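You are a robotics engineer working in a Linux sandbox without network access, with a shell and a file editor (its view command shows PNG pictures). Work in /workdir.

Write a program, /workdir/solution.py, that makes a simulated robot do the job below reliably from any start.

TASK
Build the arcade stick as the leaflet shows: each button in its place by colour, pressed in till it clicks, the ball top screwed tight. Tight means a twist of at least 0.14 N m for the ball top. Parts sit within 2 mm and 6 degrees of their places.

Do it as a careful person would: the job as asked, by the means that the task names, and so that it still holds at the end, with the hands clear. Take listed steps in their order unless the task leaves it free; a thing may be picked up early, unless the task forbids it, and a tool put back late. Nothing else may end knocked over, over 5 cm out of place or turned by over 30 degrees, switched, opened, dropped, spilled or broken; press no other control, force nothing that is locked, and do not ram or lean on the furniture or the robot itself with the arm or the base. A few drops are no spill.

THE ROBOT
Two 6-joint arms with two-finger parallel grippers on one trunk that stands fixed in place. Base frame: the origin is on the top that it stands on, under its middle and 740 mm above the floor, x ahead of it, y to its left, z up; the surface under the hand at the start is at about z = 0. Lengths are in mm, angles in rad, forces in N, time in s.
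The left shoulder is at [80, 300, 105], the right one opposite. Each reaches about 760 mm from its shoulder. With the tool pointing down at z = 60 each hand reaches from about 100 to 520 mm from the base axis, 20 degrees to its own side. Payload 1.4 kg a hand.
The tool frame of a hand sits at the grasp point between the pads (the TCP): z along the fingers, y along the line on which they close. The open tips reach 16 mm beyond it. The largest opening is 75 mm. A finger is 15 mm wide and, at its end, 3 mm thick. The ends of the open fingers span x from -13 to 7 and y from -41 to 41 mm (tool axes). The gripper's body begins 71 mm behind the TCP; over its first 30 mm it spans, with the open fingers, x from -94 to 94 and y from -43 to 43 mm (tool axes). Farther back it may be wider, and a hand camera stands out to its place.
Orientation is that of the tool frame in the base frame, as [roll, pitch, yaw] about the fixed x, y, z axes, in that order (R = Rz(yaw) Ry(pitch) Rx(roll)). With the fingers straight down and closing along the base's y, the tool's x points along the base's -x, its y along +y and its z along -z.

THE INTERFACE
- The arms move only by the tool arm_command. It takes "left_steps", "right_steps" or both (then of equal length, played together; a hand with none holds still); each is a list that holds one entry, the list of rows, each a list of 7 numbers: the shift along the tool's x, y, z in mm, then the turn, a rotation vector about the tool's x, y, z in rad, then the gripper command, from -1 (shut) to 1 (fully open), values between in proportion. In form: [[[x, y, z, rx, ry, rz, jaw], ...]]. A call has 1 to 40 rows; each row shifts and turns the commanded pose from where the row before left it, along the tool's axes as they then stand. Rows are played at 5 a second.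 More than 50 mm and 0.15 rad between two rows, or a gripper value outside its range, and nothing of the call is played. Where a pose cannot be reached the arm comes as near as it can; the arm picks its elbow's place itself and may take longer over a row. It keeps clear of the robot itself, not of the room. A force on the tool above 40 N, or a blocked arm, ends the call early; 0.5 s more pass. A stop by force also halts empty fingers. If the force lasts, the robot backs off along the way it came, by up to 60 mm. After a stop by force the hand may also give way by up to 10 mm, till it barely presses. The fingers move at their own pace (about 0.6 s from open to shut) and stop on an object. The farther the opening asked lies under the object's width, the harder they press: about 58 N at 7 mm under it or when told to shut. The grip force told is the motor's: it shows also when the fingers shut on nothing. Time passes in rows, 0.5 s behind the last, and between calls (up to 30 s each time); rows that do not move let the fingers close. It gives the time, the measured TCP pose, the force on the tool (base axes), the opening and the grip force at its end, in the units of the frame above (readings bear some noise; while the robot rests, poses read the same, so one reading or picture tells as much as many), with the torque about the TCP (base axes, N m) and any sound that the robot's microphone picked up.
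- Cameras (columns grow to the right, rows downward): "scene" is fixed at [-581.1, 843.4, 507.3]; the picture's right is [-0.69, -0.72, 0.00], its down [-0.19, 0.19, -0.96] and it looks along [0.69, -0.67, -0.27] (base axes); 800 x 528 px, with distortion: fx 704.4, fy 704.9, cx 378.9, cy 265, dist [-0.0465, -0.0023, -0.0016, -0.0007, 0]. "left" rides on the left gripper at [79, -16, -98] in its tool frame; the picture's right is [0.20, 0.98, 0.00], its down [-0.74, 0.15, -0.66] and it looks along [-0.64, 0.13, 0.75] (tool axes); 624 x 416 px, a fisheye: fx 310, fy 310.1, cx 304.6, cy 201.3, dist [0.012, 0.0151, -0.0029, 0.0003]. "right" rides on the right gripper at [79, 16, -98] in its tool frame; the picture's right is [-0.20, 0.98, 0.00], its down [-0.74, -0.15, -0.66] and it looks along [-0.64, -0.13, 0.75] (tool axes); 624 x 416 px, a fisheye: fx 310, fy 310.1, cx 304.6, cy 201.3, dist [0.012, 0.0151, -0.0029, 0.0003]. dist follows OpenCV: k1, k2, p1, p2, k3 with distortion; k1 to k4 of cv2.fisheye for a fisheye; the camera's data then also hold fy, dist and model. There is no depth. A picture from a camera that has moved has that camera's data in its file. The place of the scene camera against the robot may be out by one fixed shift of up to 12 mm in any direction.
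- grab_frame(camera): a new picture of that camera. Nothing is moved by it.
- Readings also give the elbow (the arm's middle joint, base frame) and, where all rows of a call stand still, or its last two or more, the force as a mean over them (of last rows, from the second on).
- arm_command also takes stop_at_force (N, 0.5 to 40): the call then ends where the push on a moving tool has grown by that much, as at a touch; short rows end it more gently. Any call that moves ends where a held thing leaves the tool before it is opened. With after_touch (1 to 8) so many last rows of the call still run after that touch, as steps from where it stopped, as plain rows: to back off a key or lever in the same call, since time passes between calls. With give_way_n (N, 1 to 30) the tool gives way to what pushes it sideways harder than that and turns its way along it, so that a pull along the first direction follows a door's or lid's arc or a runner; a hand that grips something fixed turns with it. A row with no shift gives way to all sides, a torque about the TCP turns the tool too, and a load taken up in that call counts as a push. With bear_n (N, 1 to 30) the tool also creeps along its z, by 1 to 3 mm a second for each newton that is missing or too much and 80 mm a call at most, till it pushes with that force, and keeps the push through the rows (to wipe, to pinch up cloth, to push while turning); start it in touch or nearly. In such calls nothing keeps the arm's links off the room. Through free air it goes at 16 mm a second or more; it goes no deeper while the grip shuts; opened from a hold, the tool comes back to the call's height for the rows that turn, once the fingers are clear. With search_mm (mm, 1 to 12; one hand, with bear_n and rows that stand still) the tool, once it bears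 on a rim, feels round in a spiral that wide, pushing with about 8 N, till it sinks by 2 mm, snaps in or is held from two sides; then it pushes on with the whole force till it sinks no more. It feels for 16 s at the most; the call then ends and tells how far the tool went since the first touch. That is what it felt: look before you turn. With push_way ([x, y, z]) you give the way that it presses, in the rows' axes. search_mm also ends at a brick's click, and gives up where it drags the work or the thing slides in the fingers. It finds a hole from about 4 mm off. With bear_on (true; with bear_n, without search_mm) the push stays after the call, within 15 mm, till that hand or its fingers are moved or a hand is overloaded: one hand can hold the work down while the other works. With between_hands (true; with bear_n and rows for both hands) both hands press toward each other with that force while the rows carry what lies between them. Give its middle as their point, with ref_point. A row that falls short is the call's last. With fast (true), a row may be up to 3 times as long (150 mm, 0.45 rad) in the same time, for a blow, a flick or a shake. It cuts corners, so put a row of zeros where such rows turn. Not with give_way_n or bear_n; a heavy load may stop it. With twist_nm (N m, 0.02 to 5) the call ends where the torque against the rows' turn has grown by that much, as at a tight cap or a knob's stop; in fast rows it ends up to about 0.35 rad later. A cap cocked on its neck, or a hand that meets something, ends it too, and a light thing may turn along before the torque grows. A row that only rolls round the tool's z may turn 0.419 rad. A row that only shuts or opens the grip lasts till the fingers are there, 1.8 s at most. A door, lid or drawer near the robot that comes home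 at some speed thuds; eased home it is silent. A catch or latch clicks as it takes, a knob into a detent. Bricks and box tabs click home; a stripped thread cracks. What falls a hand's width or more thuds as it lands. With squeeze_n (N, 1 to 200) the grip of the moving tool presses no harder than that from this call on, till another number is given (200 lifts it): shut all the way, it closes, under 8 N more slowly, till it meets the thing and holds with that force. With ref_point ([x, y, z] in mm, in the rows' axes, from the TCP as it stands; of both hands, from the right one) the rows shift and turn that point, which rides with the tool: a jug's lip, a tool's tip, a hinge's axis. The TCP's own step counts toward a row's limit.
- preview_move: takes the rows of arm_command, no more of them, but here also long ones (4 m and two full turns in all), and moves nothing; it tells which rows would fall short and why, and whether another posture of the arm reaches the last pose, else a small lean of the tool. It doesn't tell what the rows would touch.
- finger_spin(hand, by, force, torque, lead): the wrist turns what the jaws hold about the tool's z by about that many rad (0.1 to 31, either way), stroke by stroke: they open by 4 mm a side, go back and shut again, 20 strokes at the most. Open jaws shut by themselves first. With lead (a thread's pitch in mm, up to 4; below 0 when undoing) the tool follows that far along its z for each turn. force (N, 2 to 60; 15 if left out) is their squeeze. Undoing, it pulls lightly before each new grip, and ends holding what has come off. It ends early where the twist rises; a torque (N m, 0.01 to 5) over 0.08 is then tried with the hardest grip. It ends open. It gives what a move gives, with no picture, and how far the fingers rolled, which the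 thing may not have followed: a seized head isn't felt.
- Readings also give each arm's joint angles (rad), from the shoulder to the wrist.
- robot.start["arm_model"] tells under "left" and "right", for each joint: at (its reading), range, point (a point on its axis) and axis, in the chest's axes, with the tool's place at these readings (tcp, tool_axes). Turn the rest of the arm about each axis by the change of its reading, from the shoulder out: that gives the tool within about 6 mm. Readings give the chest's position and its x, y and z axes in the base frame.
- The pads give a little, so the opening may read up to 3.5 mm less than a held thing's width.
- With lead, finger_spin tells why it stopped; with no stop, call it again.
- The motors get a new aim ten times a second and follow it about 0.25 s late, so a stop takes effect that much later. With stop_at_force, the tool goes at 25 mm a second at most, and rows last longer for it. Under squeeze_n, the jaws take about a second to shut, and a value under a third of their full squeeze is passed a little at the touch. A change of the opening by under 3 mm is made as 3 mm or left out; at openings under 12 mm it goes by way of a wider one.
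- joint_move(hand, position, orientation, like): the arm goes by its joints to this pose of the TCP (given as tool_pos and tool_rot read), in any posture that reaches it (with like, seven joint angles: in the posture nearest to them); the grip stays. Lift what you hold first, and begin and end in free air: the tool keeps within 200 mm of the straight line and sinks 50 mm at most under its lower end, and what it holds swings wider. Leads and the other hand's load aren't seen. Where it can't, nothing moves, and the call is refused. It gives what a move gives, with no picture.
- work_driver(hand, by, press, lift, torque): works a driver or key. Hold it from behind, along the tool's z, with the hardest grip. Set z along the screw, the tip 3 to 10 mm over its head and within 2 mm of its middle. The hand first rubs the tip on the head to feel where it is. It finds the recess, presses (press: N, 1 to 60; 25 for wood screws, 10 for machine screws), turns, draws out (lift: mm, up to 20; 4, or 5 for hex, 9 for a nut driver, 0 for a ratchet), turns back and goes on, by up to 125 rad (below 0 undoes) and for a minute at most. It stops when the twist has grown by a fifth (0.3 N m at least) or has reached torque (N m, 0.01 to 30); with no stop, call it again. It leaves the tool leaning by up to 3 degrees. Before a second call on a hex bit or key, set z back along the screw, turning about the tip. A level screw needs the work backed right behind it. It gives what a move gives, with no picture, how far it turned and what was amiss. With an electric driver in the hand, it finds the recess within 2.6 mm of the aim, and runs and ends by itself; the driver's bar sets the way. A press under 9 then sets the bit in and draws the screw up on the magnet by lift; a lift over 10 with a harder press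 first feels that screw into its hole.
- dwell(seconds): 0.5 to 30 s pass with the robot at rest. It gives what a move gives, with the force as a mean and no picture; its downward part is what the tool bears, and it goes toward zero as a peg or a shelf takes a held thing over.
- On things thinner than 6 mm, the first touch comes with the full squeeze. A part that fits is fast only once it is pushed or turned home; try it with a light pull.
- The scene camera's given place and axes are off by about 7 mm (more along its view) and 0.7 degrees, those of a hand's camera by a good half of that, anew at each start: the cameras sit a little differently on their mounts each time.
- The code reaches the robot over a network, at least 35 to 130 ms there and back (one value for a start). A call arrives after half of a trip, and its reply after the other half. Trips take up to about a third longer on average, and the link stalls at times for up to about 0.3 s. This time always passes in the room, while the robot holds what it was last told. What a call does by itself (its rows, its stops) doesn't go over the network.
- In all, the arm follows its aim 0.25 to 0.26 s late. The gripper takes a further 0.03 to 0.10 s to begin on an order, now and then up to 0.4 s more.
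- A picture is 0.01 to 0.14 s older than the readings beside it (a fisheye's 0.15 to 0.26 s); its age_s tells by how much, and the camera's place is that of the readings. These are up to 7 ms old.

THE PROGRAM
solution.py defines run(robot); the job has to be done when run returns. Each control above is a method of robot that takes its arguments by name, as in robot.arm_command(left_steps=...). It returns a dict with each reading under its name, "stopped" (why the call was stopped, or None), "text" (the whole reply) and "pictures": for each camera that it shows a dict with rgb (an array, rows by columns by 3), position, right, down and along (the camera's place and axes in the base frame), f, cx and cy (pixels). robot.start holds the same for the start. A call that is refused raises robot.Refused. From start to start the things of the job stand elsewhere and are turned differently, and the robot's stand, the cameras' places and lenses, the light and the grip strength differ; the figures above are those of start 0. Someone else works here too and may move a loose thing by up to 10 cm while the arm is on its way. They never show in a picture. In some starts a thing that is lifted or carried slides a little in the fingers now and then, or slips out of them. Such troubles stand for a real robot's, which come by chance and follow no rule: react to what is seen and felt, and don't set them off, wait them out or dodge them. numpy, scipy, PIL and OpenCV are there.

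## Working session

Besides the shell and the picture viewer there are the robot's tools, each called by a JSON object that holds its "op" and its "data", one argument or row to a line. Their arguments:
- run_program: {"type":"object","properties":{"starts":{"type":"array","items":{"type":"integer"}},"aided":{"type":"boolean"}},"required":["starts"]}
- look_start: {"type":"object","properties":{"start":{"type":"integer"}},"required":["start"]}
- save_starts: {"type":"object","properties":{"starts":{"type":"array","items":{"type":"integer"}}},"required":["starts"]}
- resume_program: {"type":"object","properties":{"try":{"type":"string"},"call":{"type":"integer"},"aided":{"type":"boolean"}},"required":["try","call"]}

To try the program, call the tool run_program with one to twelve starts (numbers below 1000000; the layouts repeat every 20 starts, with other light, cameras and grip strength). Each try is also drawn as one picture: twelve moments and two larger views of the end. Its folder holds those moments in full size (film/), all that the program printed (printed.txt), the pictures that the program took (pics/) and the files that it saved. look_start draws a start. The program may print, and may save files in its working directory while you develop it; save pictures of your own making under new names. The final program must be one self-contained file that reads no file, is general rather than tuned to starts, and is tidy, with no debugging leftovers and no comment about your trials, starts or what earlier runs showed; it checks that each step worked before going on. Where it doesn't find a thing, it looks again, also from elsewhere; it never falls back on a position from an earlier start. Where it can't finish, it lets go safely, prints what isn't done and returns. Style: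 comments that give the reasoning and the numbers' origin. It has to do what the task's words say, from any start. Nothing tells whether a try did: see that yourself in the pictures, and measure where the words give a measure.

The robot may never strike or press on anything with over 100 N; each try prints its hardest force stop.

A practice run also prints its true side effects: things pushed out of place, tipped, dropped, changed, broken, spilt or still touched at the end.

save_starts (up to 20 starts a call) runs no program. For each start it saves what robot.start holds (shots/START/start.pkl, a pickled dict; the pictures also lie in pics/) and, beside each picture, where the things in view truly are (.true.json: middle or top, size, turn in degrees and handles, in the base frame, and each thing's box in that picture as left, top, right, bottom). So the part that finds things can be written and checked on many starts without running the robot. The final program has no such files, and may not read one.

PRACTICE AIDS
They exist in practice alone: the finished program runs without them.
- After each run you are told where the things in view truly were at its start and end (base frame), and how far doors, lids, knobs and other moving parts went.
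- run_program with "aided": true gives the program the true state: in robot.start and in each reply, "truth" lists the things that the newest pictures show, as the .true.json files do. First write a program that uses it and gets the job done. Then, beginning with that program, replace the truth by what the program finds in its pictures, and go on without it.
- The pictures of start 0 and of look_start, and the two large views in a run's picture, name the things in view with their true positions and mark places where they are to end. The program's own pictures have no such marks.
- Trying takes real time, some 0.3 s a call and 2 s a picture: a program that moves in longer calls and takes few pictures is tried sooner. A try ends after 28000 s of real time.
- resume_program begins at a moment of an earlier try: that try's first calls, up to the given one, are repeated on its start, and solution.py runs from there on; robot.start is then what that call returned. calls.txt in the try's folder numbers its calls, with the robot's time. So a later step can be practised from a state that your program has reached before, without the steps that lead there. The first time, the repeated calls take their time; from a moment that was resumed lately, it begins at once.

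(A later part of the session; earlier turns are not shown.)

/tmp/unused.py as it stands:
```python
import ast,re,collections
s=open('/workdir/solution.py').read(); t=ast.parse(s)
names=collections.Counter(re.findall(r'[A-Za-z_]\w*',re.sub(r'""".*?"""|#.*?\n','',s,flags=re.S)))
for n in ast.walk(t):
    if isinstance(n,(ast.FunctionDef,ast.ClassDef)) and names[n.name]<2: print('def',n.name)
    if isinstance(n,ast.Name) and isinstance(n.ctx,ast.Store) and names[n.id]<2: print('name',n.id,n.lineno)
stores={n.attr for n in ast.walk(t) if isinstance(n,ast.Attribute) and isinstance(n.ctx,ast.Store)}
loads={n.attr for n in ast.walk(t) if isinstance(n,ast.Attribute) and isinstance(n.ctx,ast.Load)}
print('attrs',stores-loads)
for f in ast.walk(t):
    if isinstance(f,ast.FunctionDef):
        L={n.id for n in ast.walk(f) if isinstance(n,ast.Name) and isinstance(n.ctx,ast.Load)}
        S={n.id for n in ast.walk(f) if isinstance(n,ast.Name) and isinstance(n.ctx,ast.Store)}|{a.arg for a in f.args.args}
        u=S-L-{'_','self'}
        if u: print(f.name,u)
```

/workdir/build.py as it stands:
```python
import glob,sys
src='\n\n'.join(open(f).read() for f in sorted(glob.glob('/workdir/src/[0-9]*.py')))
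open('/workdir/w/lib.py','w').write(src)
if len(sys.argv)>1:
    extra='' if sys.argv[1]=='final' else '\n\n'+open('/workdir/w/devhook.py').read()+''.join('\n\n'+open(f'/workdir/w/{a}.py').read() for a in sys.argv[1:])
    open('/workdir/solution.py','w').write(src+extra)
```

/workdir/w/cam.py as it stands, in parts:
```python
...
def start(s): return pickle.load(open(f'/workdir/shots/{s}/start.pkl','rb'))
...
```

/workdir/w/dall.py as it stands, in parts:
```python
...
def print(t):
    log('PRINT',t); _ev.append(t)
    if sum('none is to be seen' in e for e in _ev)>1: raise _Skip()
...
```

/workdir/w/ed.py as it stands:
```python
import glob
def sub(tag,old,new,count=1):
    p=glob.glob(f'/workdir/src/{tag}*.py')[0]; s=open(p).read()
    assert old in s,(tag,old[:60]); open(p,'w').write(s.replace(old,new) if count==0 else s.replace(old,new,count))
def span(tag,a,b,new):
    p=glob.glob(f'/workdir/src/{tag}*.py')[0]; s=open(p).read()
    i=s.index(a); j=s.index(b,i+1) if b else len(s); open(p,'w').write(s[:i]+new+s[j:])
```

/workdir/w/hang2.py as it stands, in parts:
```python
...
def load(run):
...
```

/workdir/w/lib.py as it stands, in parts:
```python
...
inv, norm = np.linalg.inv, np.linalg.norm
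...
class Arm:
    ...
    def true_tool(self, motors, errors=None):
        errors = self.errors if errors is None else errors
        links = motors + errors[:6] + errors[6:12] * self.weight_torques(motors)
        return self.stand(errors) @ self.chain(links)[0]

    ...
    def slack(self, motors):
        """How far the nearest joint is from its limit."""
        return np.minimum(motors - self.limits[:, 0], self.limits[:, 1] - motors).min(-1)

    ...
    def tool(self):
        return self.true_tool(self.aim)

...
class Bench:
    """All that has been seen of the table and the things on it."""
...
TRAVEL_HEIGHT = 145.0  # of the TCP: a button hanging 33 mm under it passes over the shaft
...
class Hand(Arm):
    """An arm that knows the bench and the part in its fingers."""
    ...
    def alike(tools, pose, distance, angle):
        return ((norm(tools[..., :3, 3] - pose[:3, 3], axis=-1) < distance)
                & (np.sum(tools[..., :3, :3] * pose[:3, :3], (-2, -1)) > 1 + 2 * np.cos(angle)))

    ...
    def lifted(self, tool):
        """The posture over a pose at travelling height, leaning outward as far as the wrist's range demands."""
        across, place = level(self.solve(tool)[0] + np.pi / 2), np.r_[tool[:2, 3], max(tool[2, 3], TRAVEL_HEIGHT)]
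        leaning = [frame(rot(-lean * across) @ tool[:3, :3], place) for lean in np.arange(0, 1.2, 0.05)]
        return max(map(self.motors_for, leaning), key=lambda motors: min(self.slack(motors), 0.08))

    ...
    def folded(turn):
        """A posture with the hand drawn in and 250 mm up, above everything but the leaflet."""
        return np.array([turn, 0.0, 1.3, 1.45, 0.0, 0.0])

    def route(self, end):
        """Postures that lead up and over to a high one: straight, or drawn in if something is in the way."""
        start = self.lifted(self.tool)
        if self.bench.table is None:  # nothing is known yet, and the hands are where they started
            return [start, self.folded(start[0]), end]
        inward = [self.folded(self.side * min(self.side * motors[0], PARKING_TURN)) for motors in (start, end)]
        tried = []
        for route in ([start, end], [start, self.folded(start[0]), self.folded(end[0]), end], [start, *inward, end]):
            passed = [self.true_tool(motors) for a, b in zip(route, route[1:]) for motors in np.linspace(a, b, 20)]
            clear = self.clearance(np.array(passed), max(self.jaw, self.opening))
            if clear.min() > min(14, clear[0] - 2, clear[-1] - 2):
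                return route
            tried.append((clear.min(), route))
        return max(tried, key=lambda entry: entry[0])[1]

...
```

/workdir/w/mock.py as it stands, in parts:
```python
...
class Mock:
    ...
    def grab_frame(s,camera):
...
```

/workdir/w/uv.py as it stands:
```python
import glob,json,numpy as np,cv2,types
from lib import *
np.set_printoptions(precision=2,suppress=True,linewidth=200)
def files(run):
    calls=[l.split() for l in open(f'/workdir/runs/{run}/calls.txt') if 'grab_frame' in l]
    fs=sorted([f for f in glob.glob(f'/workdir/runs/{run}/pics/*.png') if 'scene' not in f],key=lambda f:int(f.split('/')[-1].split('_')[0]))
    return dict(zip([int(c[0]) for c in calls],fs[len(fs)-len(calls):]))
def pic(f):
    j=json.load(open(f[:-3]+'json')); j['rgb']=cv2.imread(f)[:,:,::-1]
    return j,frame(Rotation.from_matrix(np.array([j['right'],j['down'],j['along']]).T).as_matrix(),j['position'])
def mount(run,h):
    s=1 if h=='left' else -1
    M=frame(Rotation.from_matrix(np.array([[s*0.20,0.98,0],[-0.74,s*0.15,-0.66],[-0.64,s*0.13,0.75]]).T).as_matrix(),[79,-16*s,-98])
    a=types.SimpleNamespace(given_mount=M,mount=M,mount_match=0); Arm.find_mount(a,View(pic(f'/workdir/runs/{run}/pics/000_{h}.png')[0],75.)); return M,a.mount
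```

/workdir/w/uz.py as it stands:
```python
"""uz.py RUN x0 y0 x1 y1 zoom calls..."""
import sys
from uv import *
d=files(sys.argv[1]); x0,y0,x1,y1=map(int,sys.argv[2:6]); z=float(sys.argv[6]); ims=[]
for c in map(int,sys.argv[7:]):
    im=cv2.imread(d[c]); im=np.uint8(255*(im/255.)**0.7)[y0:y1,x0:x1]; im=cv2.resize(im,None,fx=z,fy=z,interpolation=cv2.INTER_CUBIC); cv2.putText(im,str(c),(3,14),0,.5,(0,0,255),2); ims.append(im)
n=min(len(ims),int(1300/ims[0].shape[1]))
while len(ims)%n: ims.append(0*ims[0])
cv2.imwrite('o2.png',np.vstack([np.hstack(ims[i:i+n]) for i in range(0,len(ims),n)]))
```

```bash
cd /workdir/w; cat up.py | head -20; python3 up.py 047_start309704 416 575 0.26
```

```text
"""up.py RUN FROMCALL TOCALL [scale] : the program's own pictures of an unaided try"""
import sys,glob,cv2,numpy as np,json
run,a,b=sys.argv[1],int(sys.argv[2]),int(sys.argv[3]); s=float(sys.argv[4]) if len(sys.argv)>4 else .5
calls=[l.split() for l in open(f'/workdir/runs/{run}/calls.txt') if 'grab_frame' in l]
fs=sorted([f for f in glob.glob(f'/workdir/runs/{run}/pics/*.png') if 'scene' not in f],key=lambda f:int(f.split('/')[-1].split('_')[0]))
fs=fs[len(fs)-len(calls):]; ims=[]
for c,f in zip(calls,fs):
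    if a<=int(c[0])<=b:
        im=cv2.resize(cv2.imread(f),None,fx=s,fy=s,interpolation=cv2.INTER_AREA); cv2.putText(im,f'{c[0]} {c[1]}s',(3,14),0,.5,(0,0,255),2); ims.append(im)
n=int(1300/(624*s))
while len(ims)%n: ims.append(0*ims[0])
cv2.imwrite('o.png',np.vstack([np.hstack(ims[i:i+n]) for i in range(0,len(ims),n)]))
```

View /workdir/w/o.png

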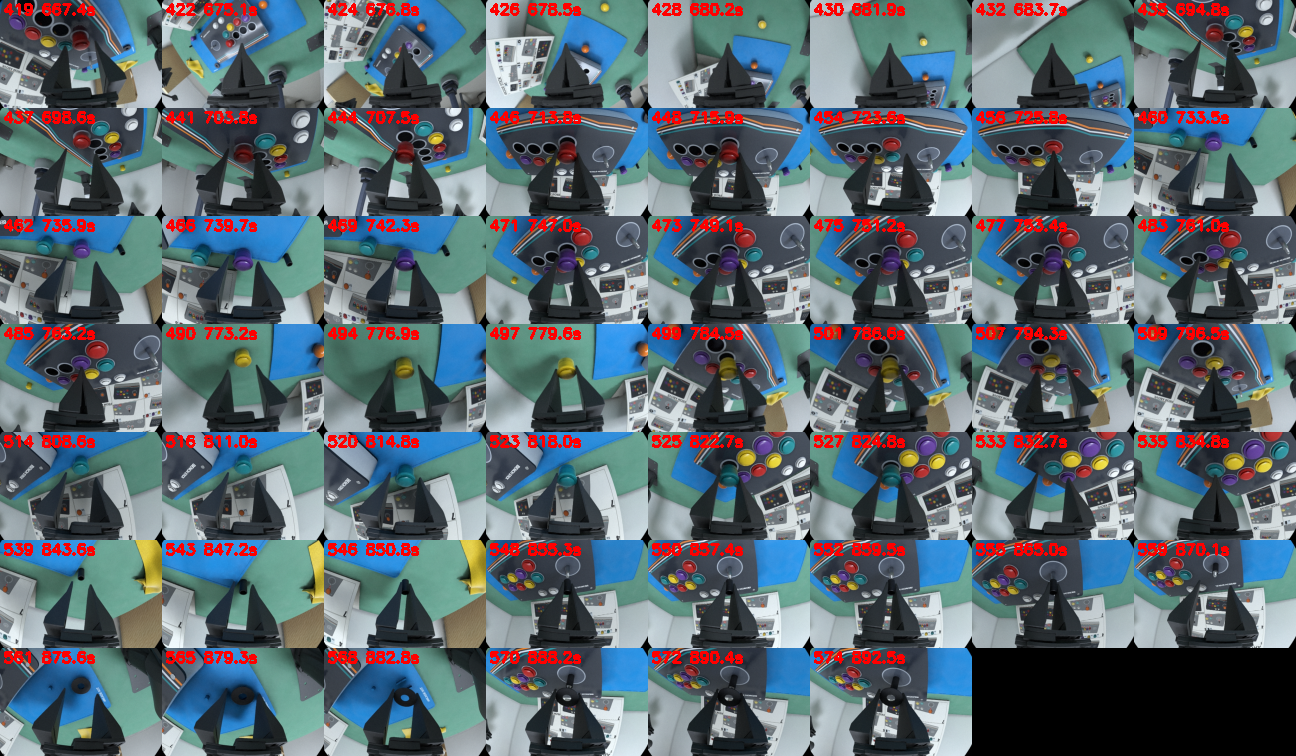

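```bash
cd /workdir/w; python3 up.py 047_start309704 225 420 0.23
```

```text
(no output)
```

View /workdir/w/o.png

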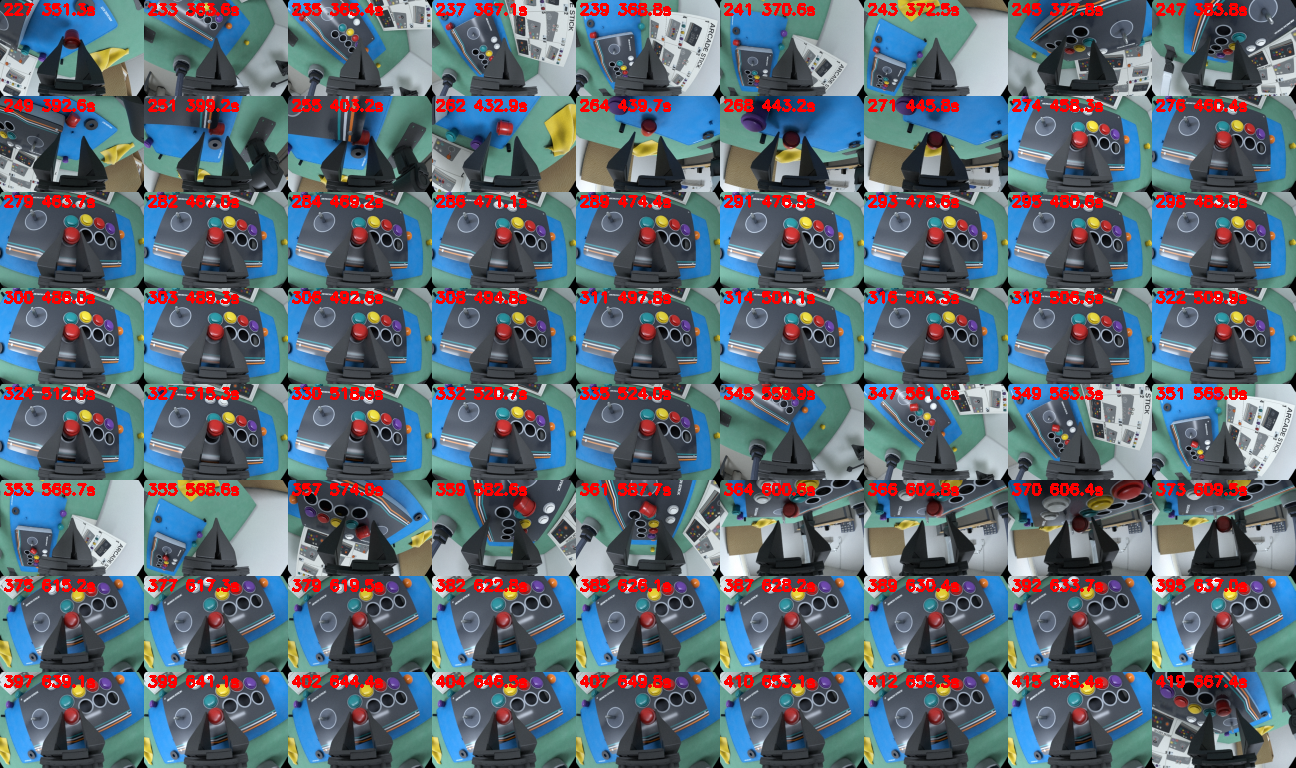

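```bash
cd /workdir/w; sed -n 334,345p ../runs/047_start309704/calls.txt; ls ../runs/047_start309704/film | tr '\n' ' '; python3 uz.py 047_start309704 210 70 420 290 1.5 264 268 271 274 298 335 366 375
```

```text
334 524.0 s arm_command
335 524.0 s grab_frame
336 525.3 s arm_command
337 527.3 s arm_command
338 540.0 s arm_command
339 541.1 s arm_command
340 550.4 s arm_command
341 551.6 s arm_command
342 552.8 s arm_command
343 556.1 s arm_command
344 559.9 s arm_command
345 559.9 s grab_frame
00_0s.png 01_45s.png 02_92s.png 03_145s.png 04_205s.png 05_286s.png 06_356s.png 07_505s.png 08_703s.png 09_876s.png 10_1027s.png 11_1189s.png 
```

View /workdir/w/o2.png

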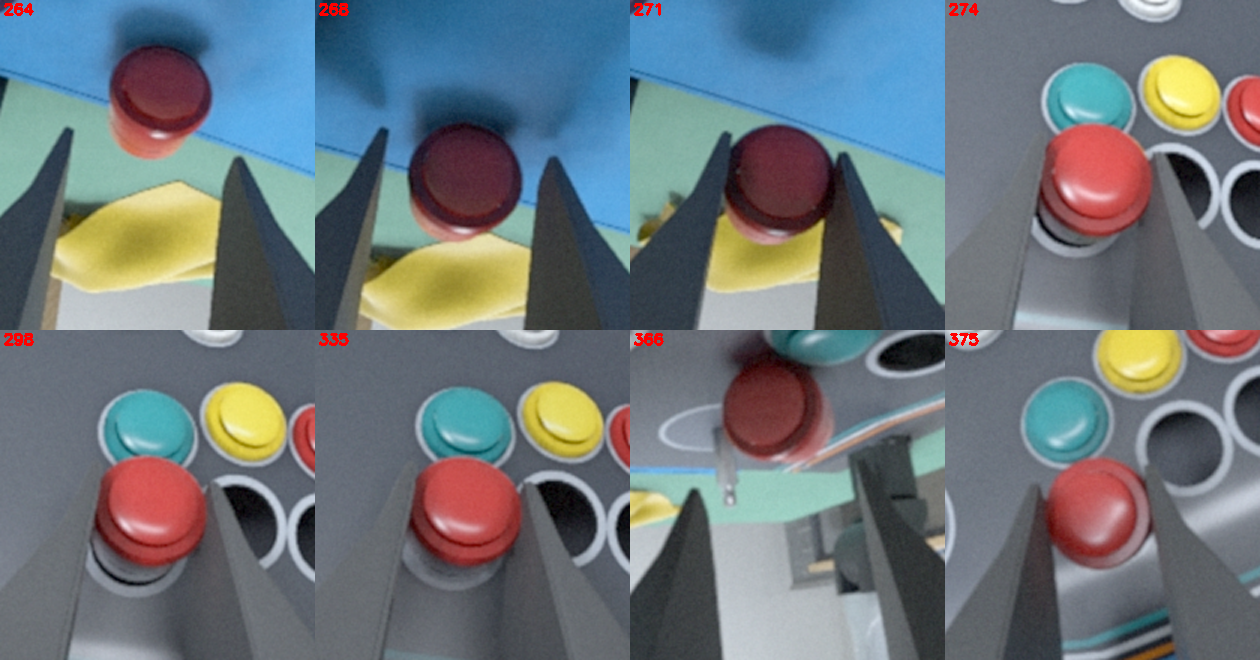

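```bash
cd /workdir; cat > solution.py <<'E'
import cv2
def run(robot):
    s=robot.start
    print(s['text'][:700])
    ims=[robot.grab_frame(camera=c)['pictures'][c]['rgb'][:,:,::-1] for c in ('scene','left','right')]
    cv2.imwrite('moment.png',cv2.hconcat([ims[0],cv2.resize(cv2.vconcat(ims[1:]),(396,528))]))
E
```

```text
(no output)
```

{"op": "resume_program", "data": {
  "try": "047_start309704",
  "call": 338,
  "aided": true
}}

```text
start 309704: the program ran to its end; ended at 540 s after 3 calls; force stops 1, the hardest at 56 N; side effects: as button2 is still touched; picture: runs/048_start309704/film.png
truly, at the start (base frame, mm): shaft sleeve middle [416.0, 415.0, 13.0], turned -123.0 degrees; dust washer middle [195.0, 306.0, 12.0], turned -90.0 degrees; teal button middle [437.0, 256.0, 20.0], turned 62.0 degrees; yellow button middle [321.0, -302.0, 16.0], turned 136.0 degrees; red button middle [248.0, 321.0, 20.0], turned -4.0 degrees; purple button middle [255.0, -104.0, 20.0], turned -90.0 degrees; red button middle [385.0, -104.0, 20.0], turned -90.0 degrees; purple button middle [432.0, 330.0, 20.0], turned 153.0 degrees; yellow button middle [185.0, -145.0, 20.0], turned 50.0 degrees; teal button middle [315.0, 276.0, 20.0], turned -90.0 degrees; small white button middle [332.0, 324.0, 20.0], turned 178.0 degrees; small white button middle [414.0, -291.0, 16.0], turned -141.0 degrees; ball top middle [320.0, -104.0, 21.0], turned -90.0 degrees; arcade stick case middle [300.0, 86.0, 48.0], turned -90.0 degrees; arcade stick leaflet middle [581.0, 117.0, 133.0], turned -91.0 degrees; arcade kit mat middle [300.0, 86.0, 7.0], turned -90.0 degrees
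truly, at the end (base frame, mm): shaft sleeve middle [416.0, 415.0, 13.0], turned -123.0 degrees; dust washer middle [195.0, 306.0, 12.0], turned -90.0 degrees; teal button middle [438.0, 256.0, 20.0], turned 62.0 degrees; yellow button middle [321.0, -302.0, 16.0], turned 136.0 degrees; red button middle [303.0, 156.0, 97.0], turned 151.0 degrees; purple button middle [311.0, -21.0, 48.0], turned -60.0 degrees; red button middle [318.0, 16.0, 48.0], turned -135.0 degrees; purple button middle [433.0, 330.0, 20.0], turned 153.0 degrees; yellow button middle [318.0, 53.0, 48.0], turned 80.0 degrees; teal button middle [305.0, 90.0, 48.0], turned -135.0 degrees; small white button middle [367.0, 70.0, 48.0], turned 89.0 degrees; small white button middle [367.0, 108.0, 48.0], turned -82.0 degrees; ball top middle [321.0, -104.0, 21.0], turned -90.0 degrees; arcade stick case middle [301.0, 86.0, 48.0], turned -90.0 degrees; arcade kit mat middle [301.0, 86.0, 7.0], turned -90.0 degrees; arcade stick leaflet middle [581.0, 117.0, 133.0], turned -91.0 degrees
time: 540.0
left_tool_pos: [297.8, 158.6, 113.7]
left_tool_rot: [2.648, -0.396, 1.264]
left_wrist_force: [-0.8, -0.6, 2.7]
left_moment: [0.0, 0.08, 0.04]
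left_gripper_width: 31.0
left_grasp_force: 55.1
left_joint angles: [1.005, -0.106, 0.0, 2.169, 0.904, 2.171, -1.026]
left_elbow: [56.1, 307.0, 368.0]
right_tool_pos: [341.1, -386.5, 252.4]
right_tool_rot: [3.133, 0.4, 2.833]
right_wrist_force: [-0.1, 0.3, -0.3]
right_moment: [-0.01, 0.0, 0.02]
right_gripper_width: 0.0
right_grasp_force: 42.1
right_joint angles: [-0.304, 0.002, 0.0, 1.306, 1.435, 1.564, 0.005]
right_elbow: [78.9, -306.0, 369.0]
left joints allow a turn about the tool's z of: [1.047, -3.316]
chest position: [-0.1, 0.0, 105.1]
```

```bash
cd /workdir; cp solution.py /tmp/peek.py; cp /tmp/solution_046.py solution.py; ls runs/048*
```

```text
calls.txt
film
film.png
moment.png
pics
printed.txt
solution.py
```

View /workdir/runs/048_start309704/moment.png

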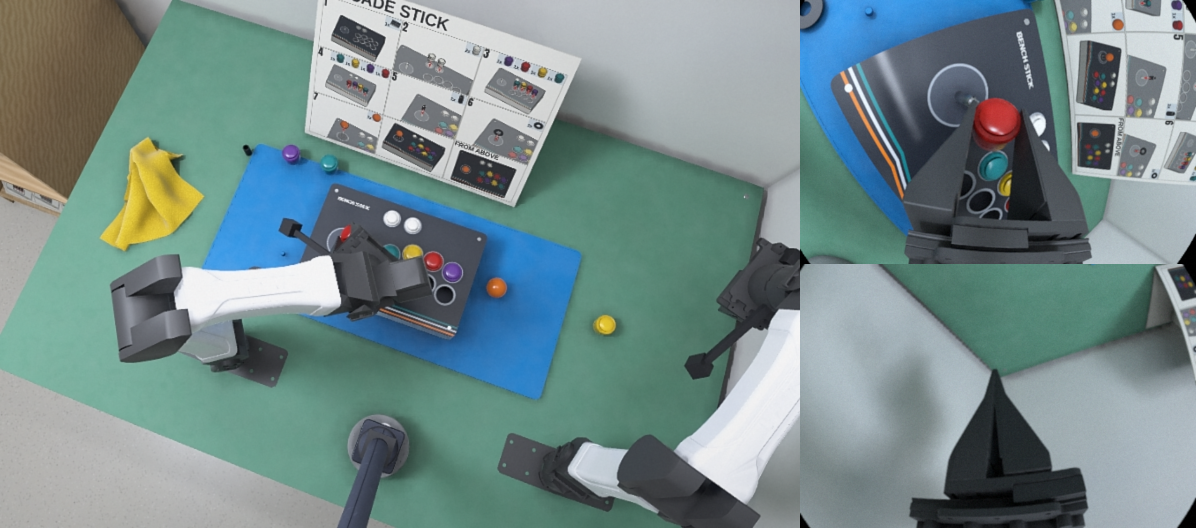

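```bash
cd /workdir; sed -n 28,140p src/30_arm.py; sed -n 176,260p src/30_arm.py
```

```text
class Missing(Trouble):
    """No part of the kind that is needed can be found and taken."""


class Arm:
    """One arm. Its motors' angles are read; its links lie off them by offsets and sag that are fitted here."""

    def __init__(self, robot, name):
        self.robot, self.name, self.reply = robot, name, robot.start
        self.side = 1 if name == "left" else -1
        model = robot.start["arm_model"][name]
        self.base = np.array(model["point"][0]) * [1, 1, 0] + [0, 0, robot.start["chest position"][2]]
        limits = np.array(model["range"], float)[[0, 1, 3, 4, 5, 6]]
        limits[0] = np.sort(-self.side * limits[0])
        limits[2, 0] = FOREARM_CRANK + 0.35  # the elbow keeps off its stretched posture
        limits[4] -= np.pi / 2
        self.limits = limits
        picture = robot.start["pictures"][name]
        axes = Rotation.from_matrix(np.transpose([picture[k] for k in ("right", "down", "along")])).as_matrix()
        self.given_mount = inv(self.read_tool()) @ frame(axes, picture["position"])
        self.mount, self.mount_match = self.given_mount, 0.0  # the camera in tool axes, and how well that fits
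        self.errors = np.zeros(18)  # joint offsets, sag per N m, and the shift and tilt of the arm's foot
        self.cast = np.ones(3)      # how much too strong the camera shows red, green and blue
        self.aim = self.read()      # where the motors are taken to be
        self.lead = np.zeros(6)     # how far their command runs ahead of that, to make up for friction
        self.jaw = FULL_OPENING
        self.snaps = 0              # how many have been heard during this arm's moves

    # ---- kinematics

    def chain(self, q):
        """The tool's pose, and each joint's axis and a point on it."""
        out, across = level(q[0]), level(q[0] + np.pi / 2)
        points = [self.base, self.base + SHOULDER_OUT * out]
        for length, lean in ((UPPER_ARM, q[1]), (FOREARM, q[1] + q[2] - FOREARM_CRANK), (WRIST_DROP, sum(q[1:4]))):
            points.append(points[-1] + length * (np.sin(lean) * out + np.cos(lean) * UP))
        wrist = rot(q[0] * UP) @ rot((sum(q[1:4]) - np.pi) * Y) @ rot(q[4] * X)
        tool = wrist @ rot(q[5] * UP) @ DOWNWARD
        axes = [UP, across, across, across, wrist[:, 0], wrist[:, 2]]
        return frame(tool, points[-1] + tool @ WRIST_TO_TCP), np.array(axes), np.array(points + points[-1:])

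    def solve(self, tools):
        """The joint angles for tool poses, elbow up; the elbow is stretched for those too far away."""
        axes = tools[..., :3, :3]
        x, y, z = np.moveaxis(tools[..., :3, 3] - axes @ WRIST_TO_TCP - self.base, -1, 0)
        turn = np.arctan2(y, x)
        m = np.stack([level(turn), level(turn + np.pi / 2), 0 * level(turn) + UP], -2) @ axes @ DOWNWARD
        pitch = np.arctan2(m[..., 0, 2], m[..., 2, 2])
        out, up = np.hypot(x, y) - SHOULDER_OUT + WRIST_DROP * np.sin(pitch), z + WRIST_DROP * np.cos(pitch)
        cosine = (out ** 2 + up ** 2 - UPPER_ARM ** 2 - FOREARM ** 2) / (2 * UPPER_ARM * FOREARM)
        bend = np.arccos(np.clip(cosine, -1, 1))
        shoulder = np.arctan2(out, up) - np.arctan2(FOREARM * np.sin(bend), UPPER_ARM + FOREARM * np.cos(bend))
        elbow = bend + FOREARM_CRANK
        return np.stack([turn, shoulder, elbow, np.pi + pitch - shoulder - elbow,
                         -np.arcsin(np.clip(m[..., 1, 2], -1, 1)), np.arctan2(m[..., 1, 0], m[..., 1, 1])], -1)

    def weight_torques(self, q):
        """N m that the arm's own weight puts on the joints. Rough masses do: the sag is fitted."""
        tool, axes, points = self.chain(q)
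        centres = np.array([(points[1] + points[2]) / 2, (points[2] + points[3]) / 2, points[4],
                            apply(tool, [-44, 0, -130]), apply(tool, [-35, 0, -80])])
        weights = np.array([14.5, 9.5, 4.5, 4.0, 7.0]) * (np.arange(5) >= np.arange(6)[:, None] - 1)
        levers = weights @ centres - weights.sum(1)[:, None] * points
        return (axes[:, 1] * levers[:, 0] - axes[:, 0] * levers[:, 1]) / 1000

    def stand(self, errors):
        """The move that takes the whole arm from where it should stand to where it does."""
        return frame(place=self.base) @ twist(errors[12:]) @ frame(place=-self.base)

    def true_tool(self, motors, errors=None):
        errors = self.errors if errors is None else errors
        links = motors + errors[:6] + errors[6:12] * self.weight_torques(motors)
        return self.stand(errors) @ self.chain(links)[0]

    def motors_for(self, tool):
        links = self.solve(inv(self.stand(self.errors)) @ tool)
        motors = links - self.errors[:6]
        return motors - self.errors[6:12] * self.weight_torques(motors)

    def slack(self, motors):
        """How far the nearest joint is from its limit."""
        return np.minimum(motors - self.limits[:, 0], self.limits[:, 1] - motors).min(-1)

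    def room(self, tools):
        """The slack at many tool poses at once, the sag left out."""
        return self.slack(self.solve(inv(self.stand(self.errors)) @ tools) - self.errors[:6])

    # ---- readings

    def reading(self, key):
        return np.array(self.reply[f"{self.name}_{key}"], float)

    def read_tool(self):
        return frame(Rotation.from_euler("xyz", self.reading("tool_rot")).as_matrix(), self.reading("tool_pos"))

    def read(self):
        return self.solve(self.read_tool())

    @property
    def tool(self):
        return self.true_tool(self.aim)

    @property
    def opening(self):
        return float(self.reading("gripper_width"))

    @property
    def push(self):
        """The upward force on the tool, give or take 2 N of the joints' friction."""
        return self.reading("wrist_force")[2]

    def look(self):
        picture = self.robot.grab_frame(camera=self.name)["pictures"][self.name]
        """Follow a path of any length. An arm that is stopped on it backs off along the way it came."""
        trail = np.array([self.aim, *path])
        for first in range(0, len(path), 40):
            reason = self.send(path[first:first + 40], **options)
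            if reason:
                if "left the tool" in reason:  # the jaws would go on to shut on whatever is near
                    self.jaw = 50
                    self.send([self.aim])
                reached = np.argmin(norm(trail[:first + 41] - self.aim, axis=1))
                self.send(self.spaced(trail[max(reached - 2, 0):max(reached, 1)][::-1]))
                raise Trouble(f"the {self.name} arm stopped: {reason}")

    def spaced(self, postures, pace=36.0):
        """Rows through the postures, straight in joint space, with at most `pace` mm of travel in each."""
        path, last = [], self.aim
        for q in postures:
            if self.slack(q) < -0.05:
                raise Trouble(f"a pose is out of the {self.name} arm's reach")
            poses = [self.chain(last + share * (q - last))[0] for share in np.linspace(0, 1, 5)]
            steps = np.array([step_between(a, b) for a, b in zip(poses, poses[1:])])
            # A turn counts as its arc at 330 mm, the ratio of a row's limits (50 mm, 0.15 rad).
            length = 4 * max(norm(steps[:, :3], axis=1).max(), 330 * norm(steps[:, 3:], axis=1).max())
            count = int(length / pace) + 1
            path += [last + (q - last) * (k + 1) / count for k in range(count)]
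            last = q
        return path

    def slide(self, tool, pace=10.0, sway=0.0):
        """Go straight to a tool pose at `pace` mm a row, swaying on the way by up to `sway` mm.

        The sway runs mostly along the pads, the way in which the hand's camera judges places worst.
        """
        start = self.tool
        step = step_between(start, tool)
        count = int(max(norm(step[:3]), 330 * norm(step[3:])) / pace) + 1
        shortfall = self.aim - self.motors_for(start)
        oval = sway * np.c_[np.cross(start[:3, 1], UP), 0.35 * start[:3, 1], UP]
        path = [self.motors_for(shifted(start @ twist(share * step), np.sin(np.pi * share) * oval @ level(0.75 * k)))
                + shortfall for k, share in enumerate(np.linspace(0, 1, count + 1)[1:])]
        if min(map(self.slack, path)) < -0.03:
            raise Trouble(f"a line leaves the {self.name} arm's reach")
        self.play(path + path[-1:])  # a row more, since pictures are a fifth of a second old

    def settle(self, tool, route=()):
        """Come down on a pose with every joint turning the way it turns in a further descent.

        Friction and play leave each joint up to 0.01 rad behind its command. Ending every approach
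        alike makes that lag repeat, so what one picture shows can be corrected by the next approach.
        """
        goal = self.motors_for(tool)
        back = goal - self.motors_for(shifted(tool, -8 * UP))
        back[[0, 4, 5]] = 0.014, -0.024, 0.024
        back[1:4] = np.sign(back[1:4]) * np.maximum(np.abs(back[1:4]), [0.012, 0.016, 0.022])
        away = np.clip(goal + back, *self.limits.T)
        self.play(self.spaced([*route, away]) + [goal + (away - goal) * share for share in (1, 0.6, 0.3, 0.12, 0, 0)])
        self.take_reading()

    def take_reading(self):
        """Take the motors to be where they read; what they lag behind their command counts as its lead."""
        self.aim, self.lead = self.read(), self.aim + self.lead - self.read()
        if np.abs(self.lead).max() > 0.035:  # more than friction explains: the robot has set the command anew
            self.lead = np.zeros(6)

    def set_jaw(self, opening, squeeze=200):
        self.jaw = float(np.clip(opening, 0, FULL_OPENING))
        self.play([self.aim], squeeze_n=squeeze)
```

```bash
cd /workdir/w; cat > e_.py <<'E'
from ed import *
sub('70','''        tried = []
        for route in ([start, end], [start, self.folded(start[0]), self.folded(end[0]), end], [start, *inward, end]):
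''','''        # As the wrist swings from one slant to another the fingers dip, unless they are lifted on the way.
        between = map(self.true_tool, np.linspace(start, end, 6)[1:-1])
        raised, tried = [self.lifted(tool) for tool in between if tool[2, 3] < TRAVEL_HEIGHT - 5], []
        for way in (raised, [self.folded(start[0]), self.folded(end[0])], inward):
            route = [start, *way, end]
''')
E
python3 e_.py; python3 ../build.py; cat > dip.py <<'E'
import pickle,glob,numpy as np,types
from lib import *
st=pickle.load(open(glob.glob('/workdir/shots/*/start.pkl')[0],'rb'))
R=[]
for run in sorted(glob.glob('/workdir/runs/02[58]_*')+glob.glob('/workdir/runs/04[34]_*')):
    try: V=pickle.load(open(run+'/dev.pkl','rb'))['views']
    except Exception: continue
    H={n:Hand(types.SimpleNamespace(start=st),n,Bench()) for n in('left','right')}
    nm=lambda v:'left' if v['mount'][1,3]<0 else 'right'
    for a,b in zip(V,V[1:]):
        if nm(a)!=nm(b) or max(a['tool'][2,3],b['tool'][2,3])>160 or norm((a['tool']-b['tool'])[:2,3])<12 and Hand.alike(a['tool'],b['tool'],100,.25): continue
        h=H[nm(a)]; s,e=h.lifted(a['tool']),h.lifted(b['tool'])
        low=lambda route:min(h.true_tool(m)[2,3] for p,q in zip(route,route[1:]) for m in np.linspace(p,q,12))
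        way=[h.lifted(t) for t in map(h.true_tool,np.linspace(s,e,6)[1:-1]) if t[2,3]<140]
        route=[s,*way,e]
        R.append((low([s,e]),low(route),sum(norm(p-q) for p,q in zip(route,route[1:]))/norm(s-e),min(map(h.slack,route))-min(h.slack(s),h.slack(e),.08)))
R=np.array(R); print(len(R),'changed',np.mean(R[:,0]<140)); print(np.percentile(R,[0,1,10,50,99,100],axis=0).round(2))
E
OMP_NUM_THREADS=1 python3 dip.py
```

```text
1924 changed 0.091995841995842
[[6.7230e+01 1.3993e+02 1.0000e+00 0.0000e+00]
 [1.2093e+02 1.4048e+02 1.0000e+00 0.0000e+00]
 [1.4039e+02 1.4308e+02 1.0000e+00 1.0000e-02]
 [1.4500e+02 1.4500e+02 1.0000e+00 9.0000e-02]
 [1.4534e+02 1.4534e+02 1.0200e+00 4.6000e-01]
 [1.4627e+02 1.4627e+02 1.0500e+00 7.3000e-01]]
```

```bash
cd /workdir; ls; python3 build.py final; python3 /tmp/unused.py; diff /tmp/solution_046.py solution.py; wc solution.py
```

```text
build.py
dev.txt
pics
runs
shots
solution.py
src
start0
w
def run
attrs set()
1495,1496c1495,1499
<         tried = []
<         for route in ([start, end], [start, self.folded(start[0]), self.folded(end[0]), end], [start, *inward, end]):
---
>         # As the wrist swings from one slant to another the fingers dip, unless they are lifted on the way.
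>         between = map(self.true_tool, np.linspace(start, end, 6)[1:-1])
>         raised, tried = [self.lifted(tool) for tool in between if tool[2, 3] < TRAVEL_HEIGHT - 5], []
>         for way in (raised, [self.folded(start[0]), self.folded(end[0])], inward):
>             route = [start, *way, end]
  2088  15242 116405 solution.py
```

```bash
cd /workdir; cp solution.py /tmp/solution_049.py; cp -r src /tmp/src_049; sed -n 1470,1530p solution.py
```

```text
        along = np.abs(tools[:, :3, 1] @ axis)
        tools = above_floor(tools[(along < 0.3) | (along > 0.95)], opening, part.floor - 2.5 * (shape is WASHER))
        costs = self.rate(tools, opening, part.place, HOVER, -2) + 5 * tools[:, 2, 1] ** 2
        costs += loyalty * ~self.alike(tools, self.tool, 60, 0.09 * max(loyalty, 1) ** 0.5)
        return Plan(20 + costs.min(), self, part, None, tools[costs.argmin()], opening, False)

    # ---- moving

    def lifted(self, tool):
        """The posture over a pose at travelling height, leaning outward as far as the wrist's range demands."""
        across, place = level(self.solve(tool)[0] + np.pi / 2), np.r_[tool[:2, 3], max(tool[2, 3], TRAVEL_HEIGHT)]
        leaning = [frame(rot(-lean * across) @ tool[:3, :3], place) for lean in np.arange(0, 1.2, 0.05)]
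        return max(map(self.motors_for, leaning), key=lambda motors: min(self.slack(motors), 0.08))

    @staticmethod
    def folded(turn):
        """A posture with the hand drawn in and 250 mm up, above everything but the leaflet."""
        return np.array([turn, 0.0, 1.3, 1.45, 0.0, 0.0])

    def route(self, end):
        """Postures that lead up and over to a high one: straight, or drawn in if something is in the way."""
        start = self.lifted(self.tool)
        if self.bench.table is None:  # nothing is known yet, and the hands are where they started
            return [start, self.folded(start[0]), end]
        inward = [self.folded(self.side * min(self.side * motors[0], PARKING_TURN)) for motors in (start, end)]
        # As the wrist swings from one slant to another the fingers dip, unless they are lifted on the way.
        between = map(self.true_tool, np.linspace(start, end, 6)[1:-1])
        raised, tried = [self.lifted(tool) for tool in between if tool[2, 3] < TRAVEL_HEIGHT - 5], []
        for way in (raised, [self.folded(start[0]), self.folded(end[0])], inward):
            route = [start, *way, end]
            passed = [self.true_tool(motors) for a, b in zip(route, route[1:]) for motors in np.linspace(a, b, 20)]
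            clear = self.clearance(np.array(passed), max(self.jaw, self.opening))
            if clear.min() > min(14, clear[0] - 2, clear[-1] - 2):
                return route
            tried.append((clear.min(), route))
        return max(tried, key=lambda entry: entry[0])[1]

    def travel(self, tool):
        """Go to a tool pose: up and over, unless it is about right above or below."""
        near = self.alike(frame(tool[:3, :3], np.r_[tool[:2, 3], self.tool[2, 3]]), self.tool, 12, 0.25)
        self.parked = False
        self.settle(tool, [] if near else self.route(self.lifted(tool)))

    def park(self):
        """Wait to the side, out of the other arm's way."""
        if not self.parked:
            self.play(self.spaced(self.route(self.folded(PARKING_TURN * self.side))))
            self.parked = True

    def survey(self, turns, nod=0.0):
        """Views straight down from 300 mm, as the arm swings from the middle of the table to its own side."""
        for turn in turns:
            posture = np.r_[turn * self.side, 0.08 - nod / 2, 1.35 + 1.5 * nod, 1.48, np.r_[0.35, -1.4] * self.side]
            if self.tool[2, 3] < 180:
                self.play(self.spaced(self.route(self.folded(posture[0]))))
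            self.jaw, self.parked = 0, False  # shut fingers hide less
            self.play(self.spaced([posture] * 3))
            self.take_reading()
            yield self.look()

    # ---- holding and steering
```

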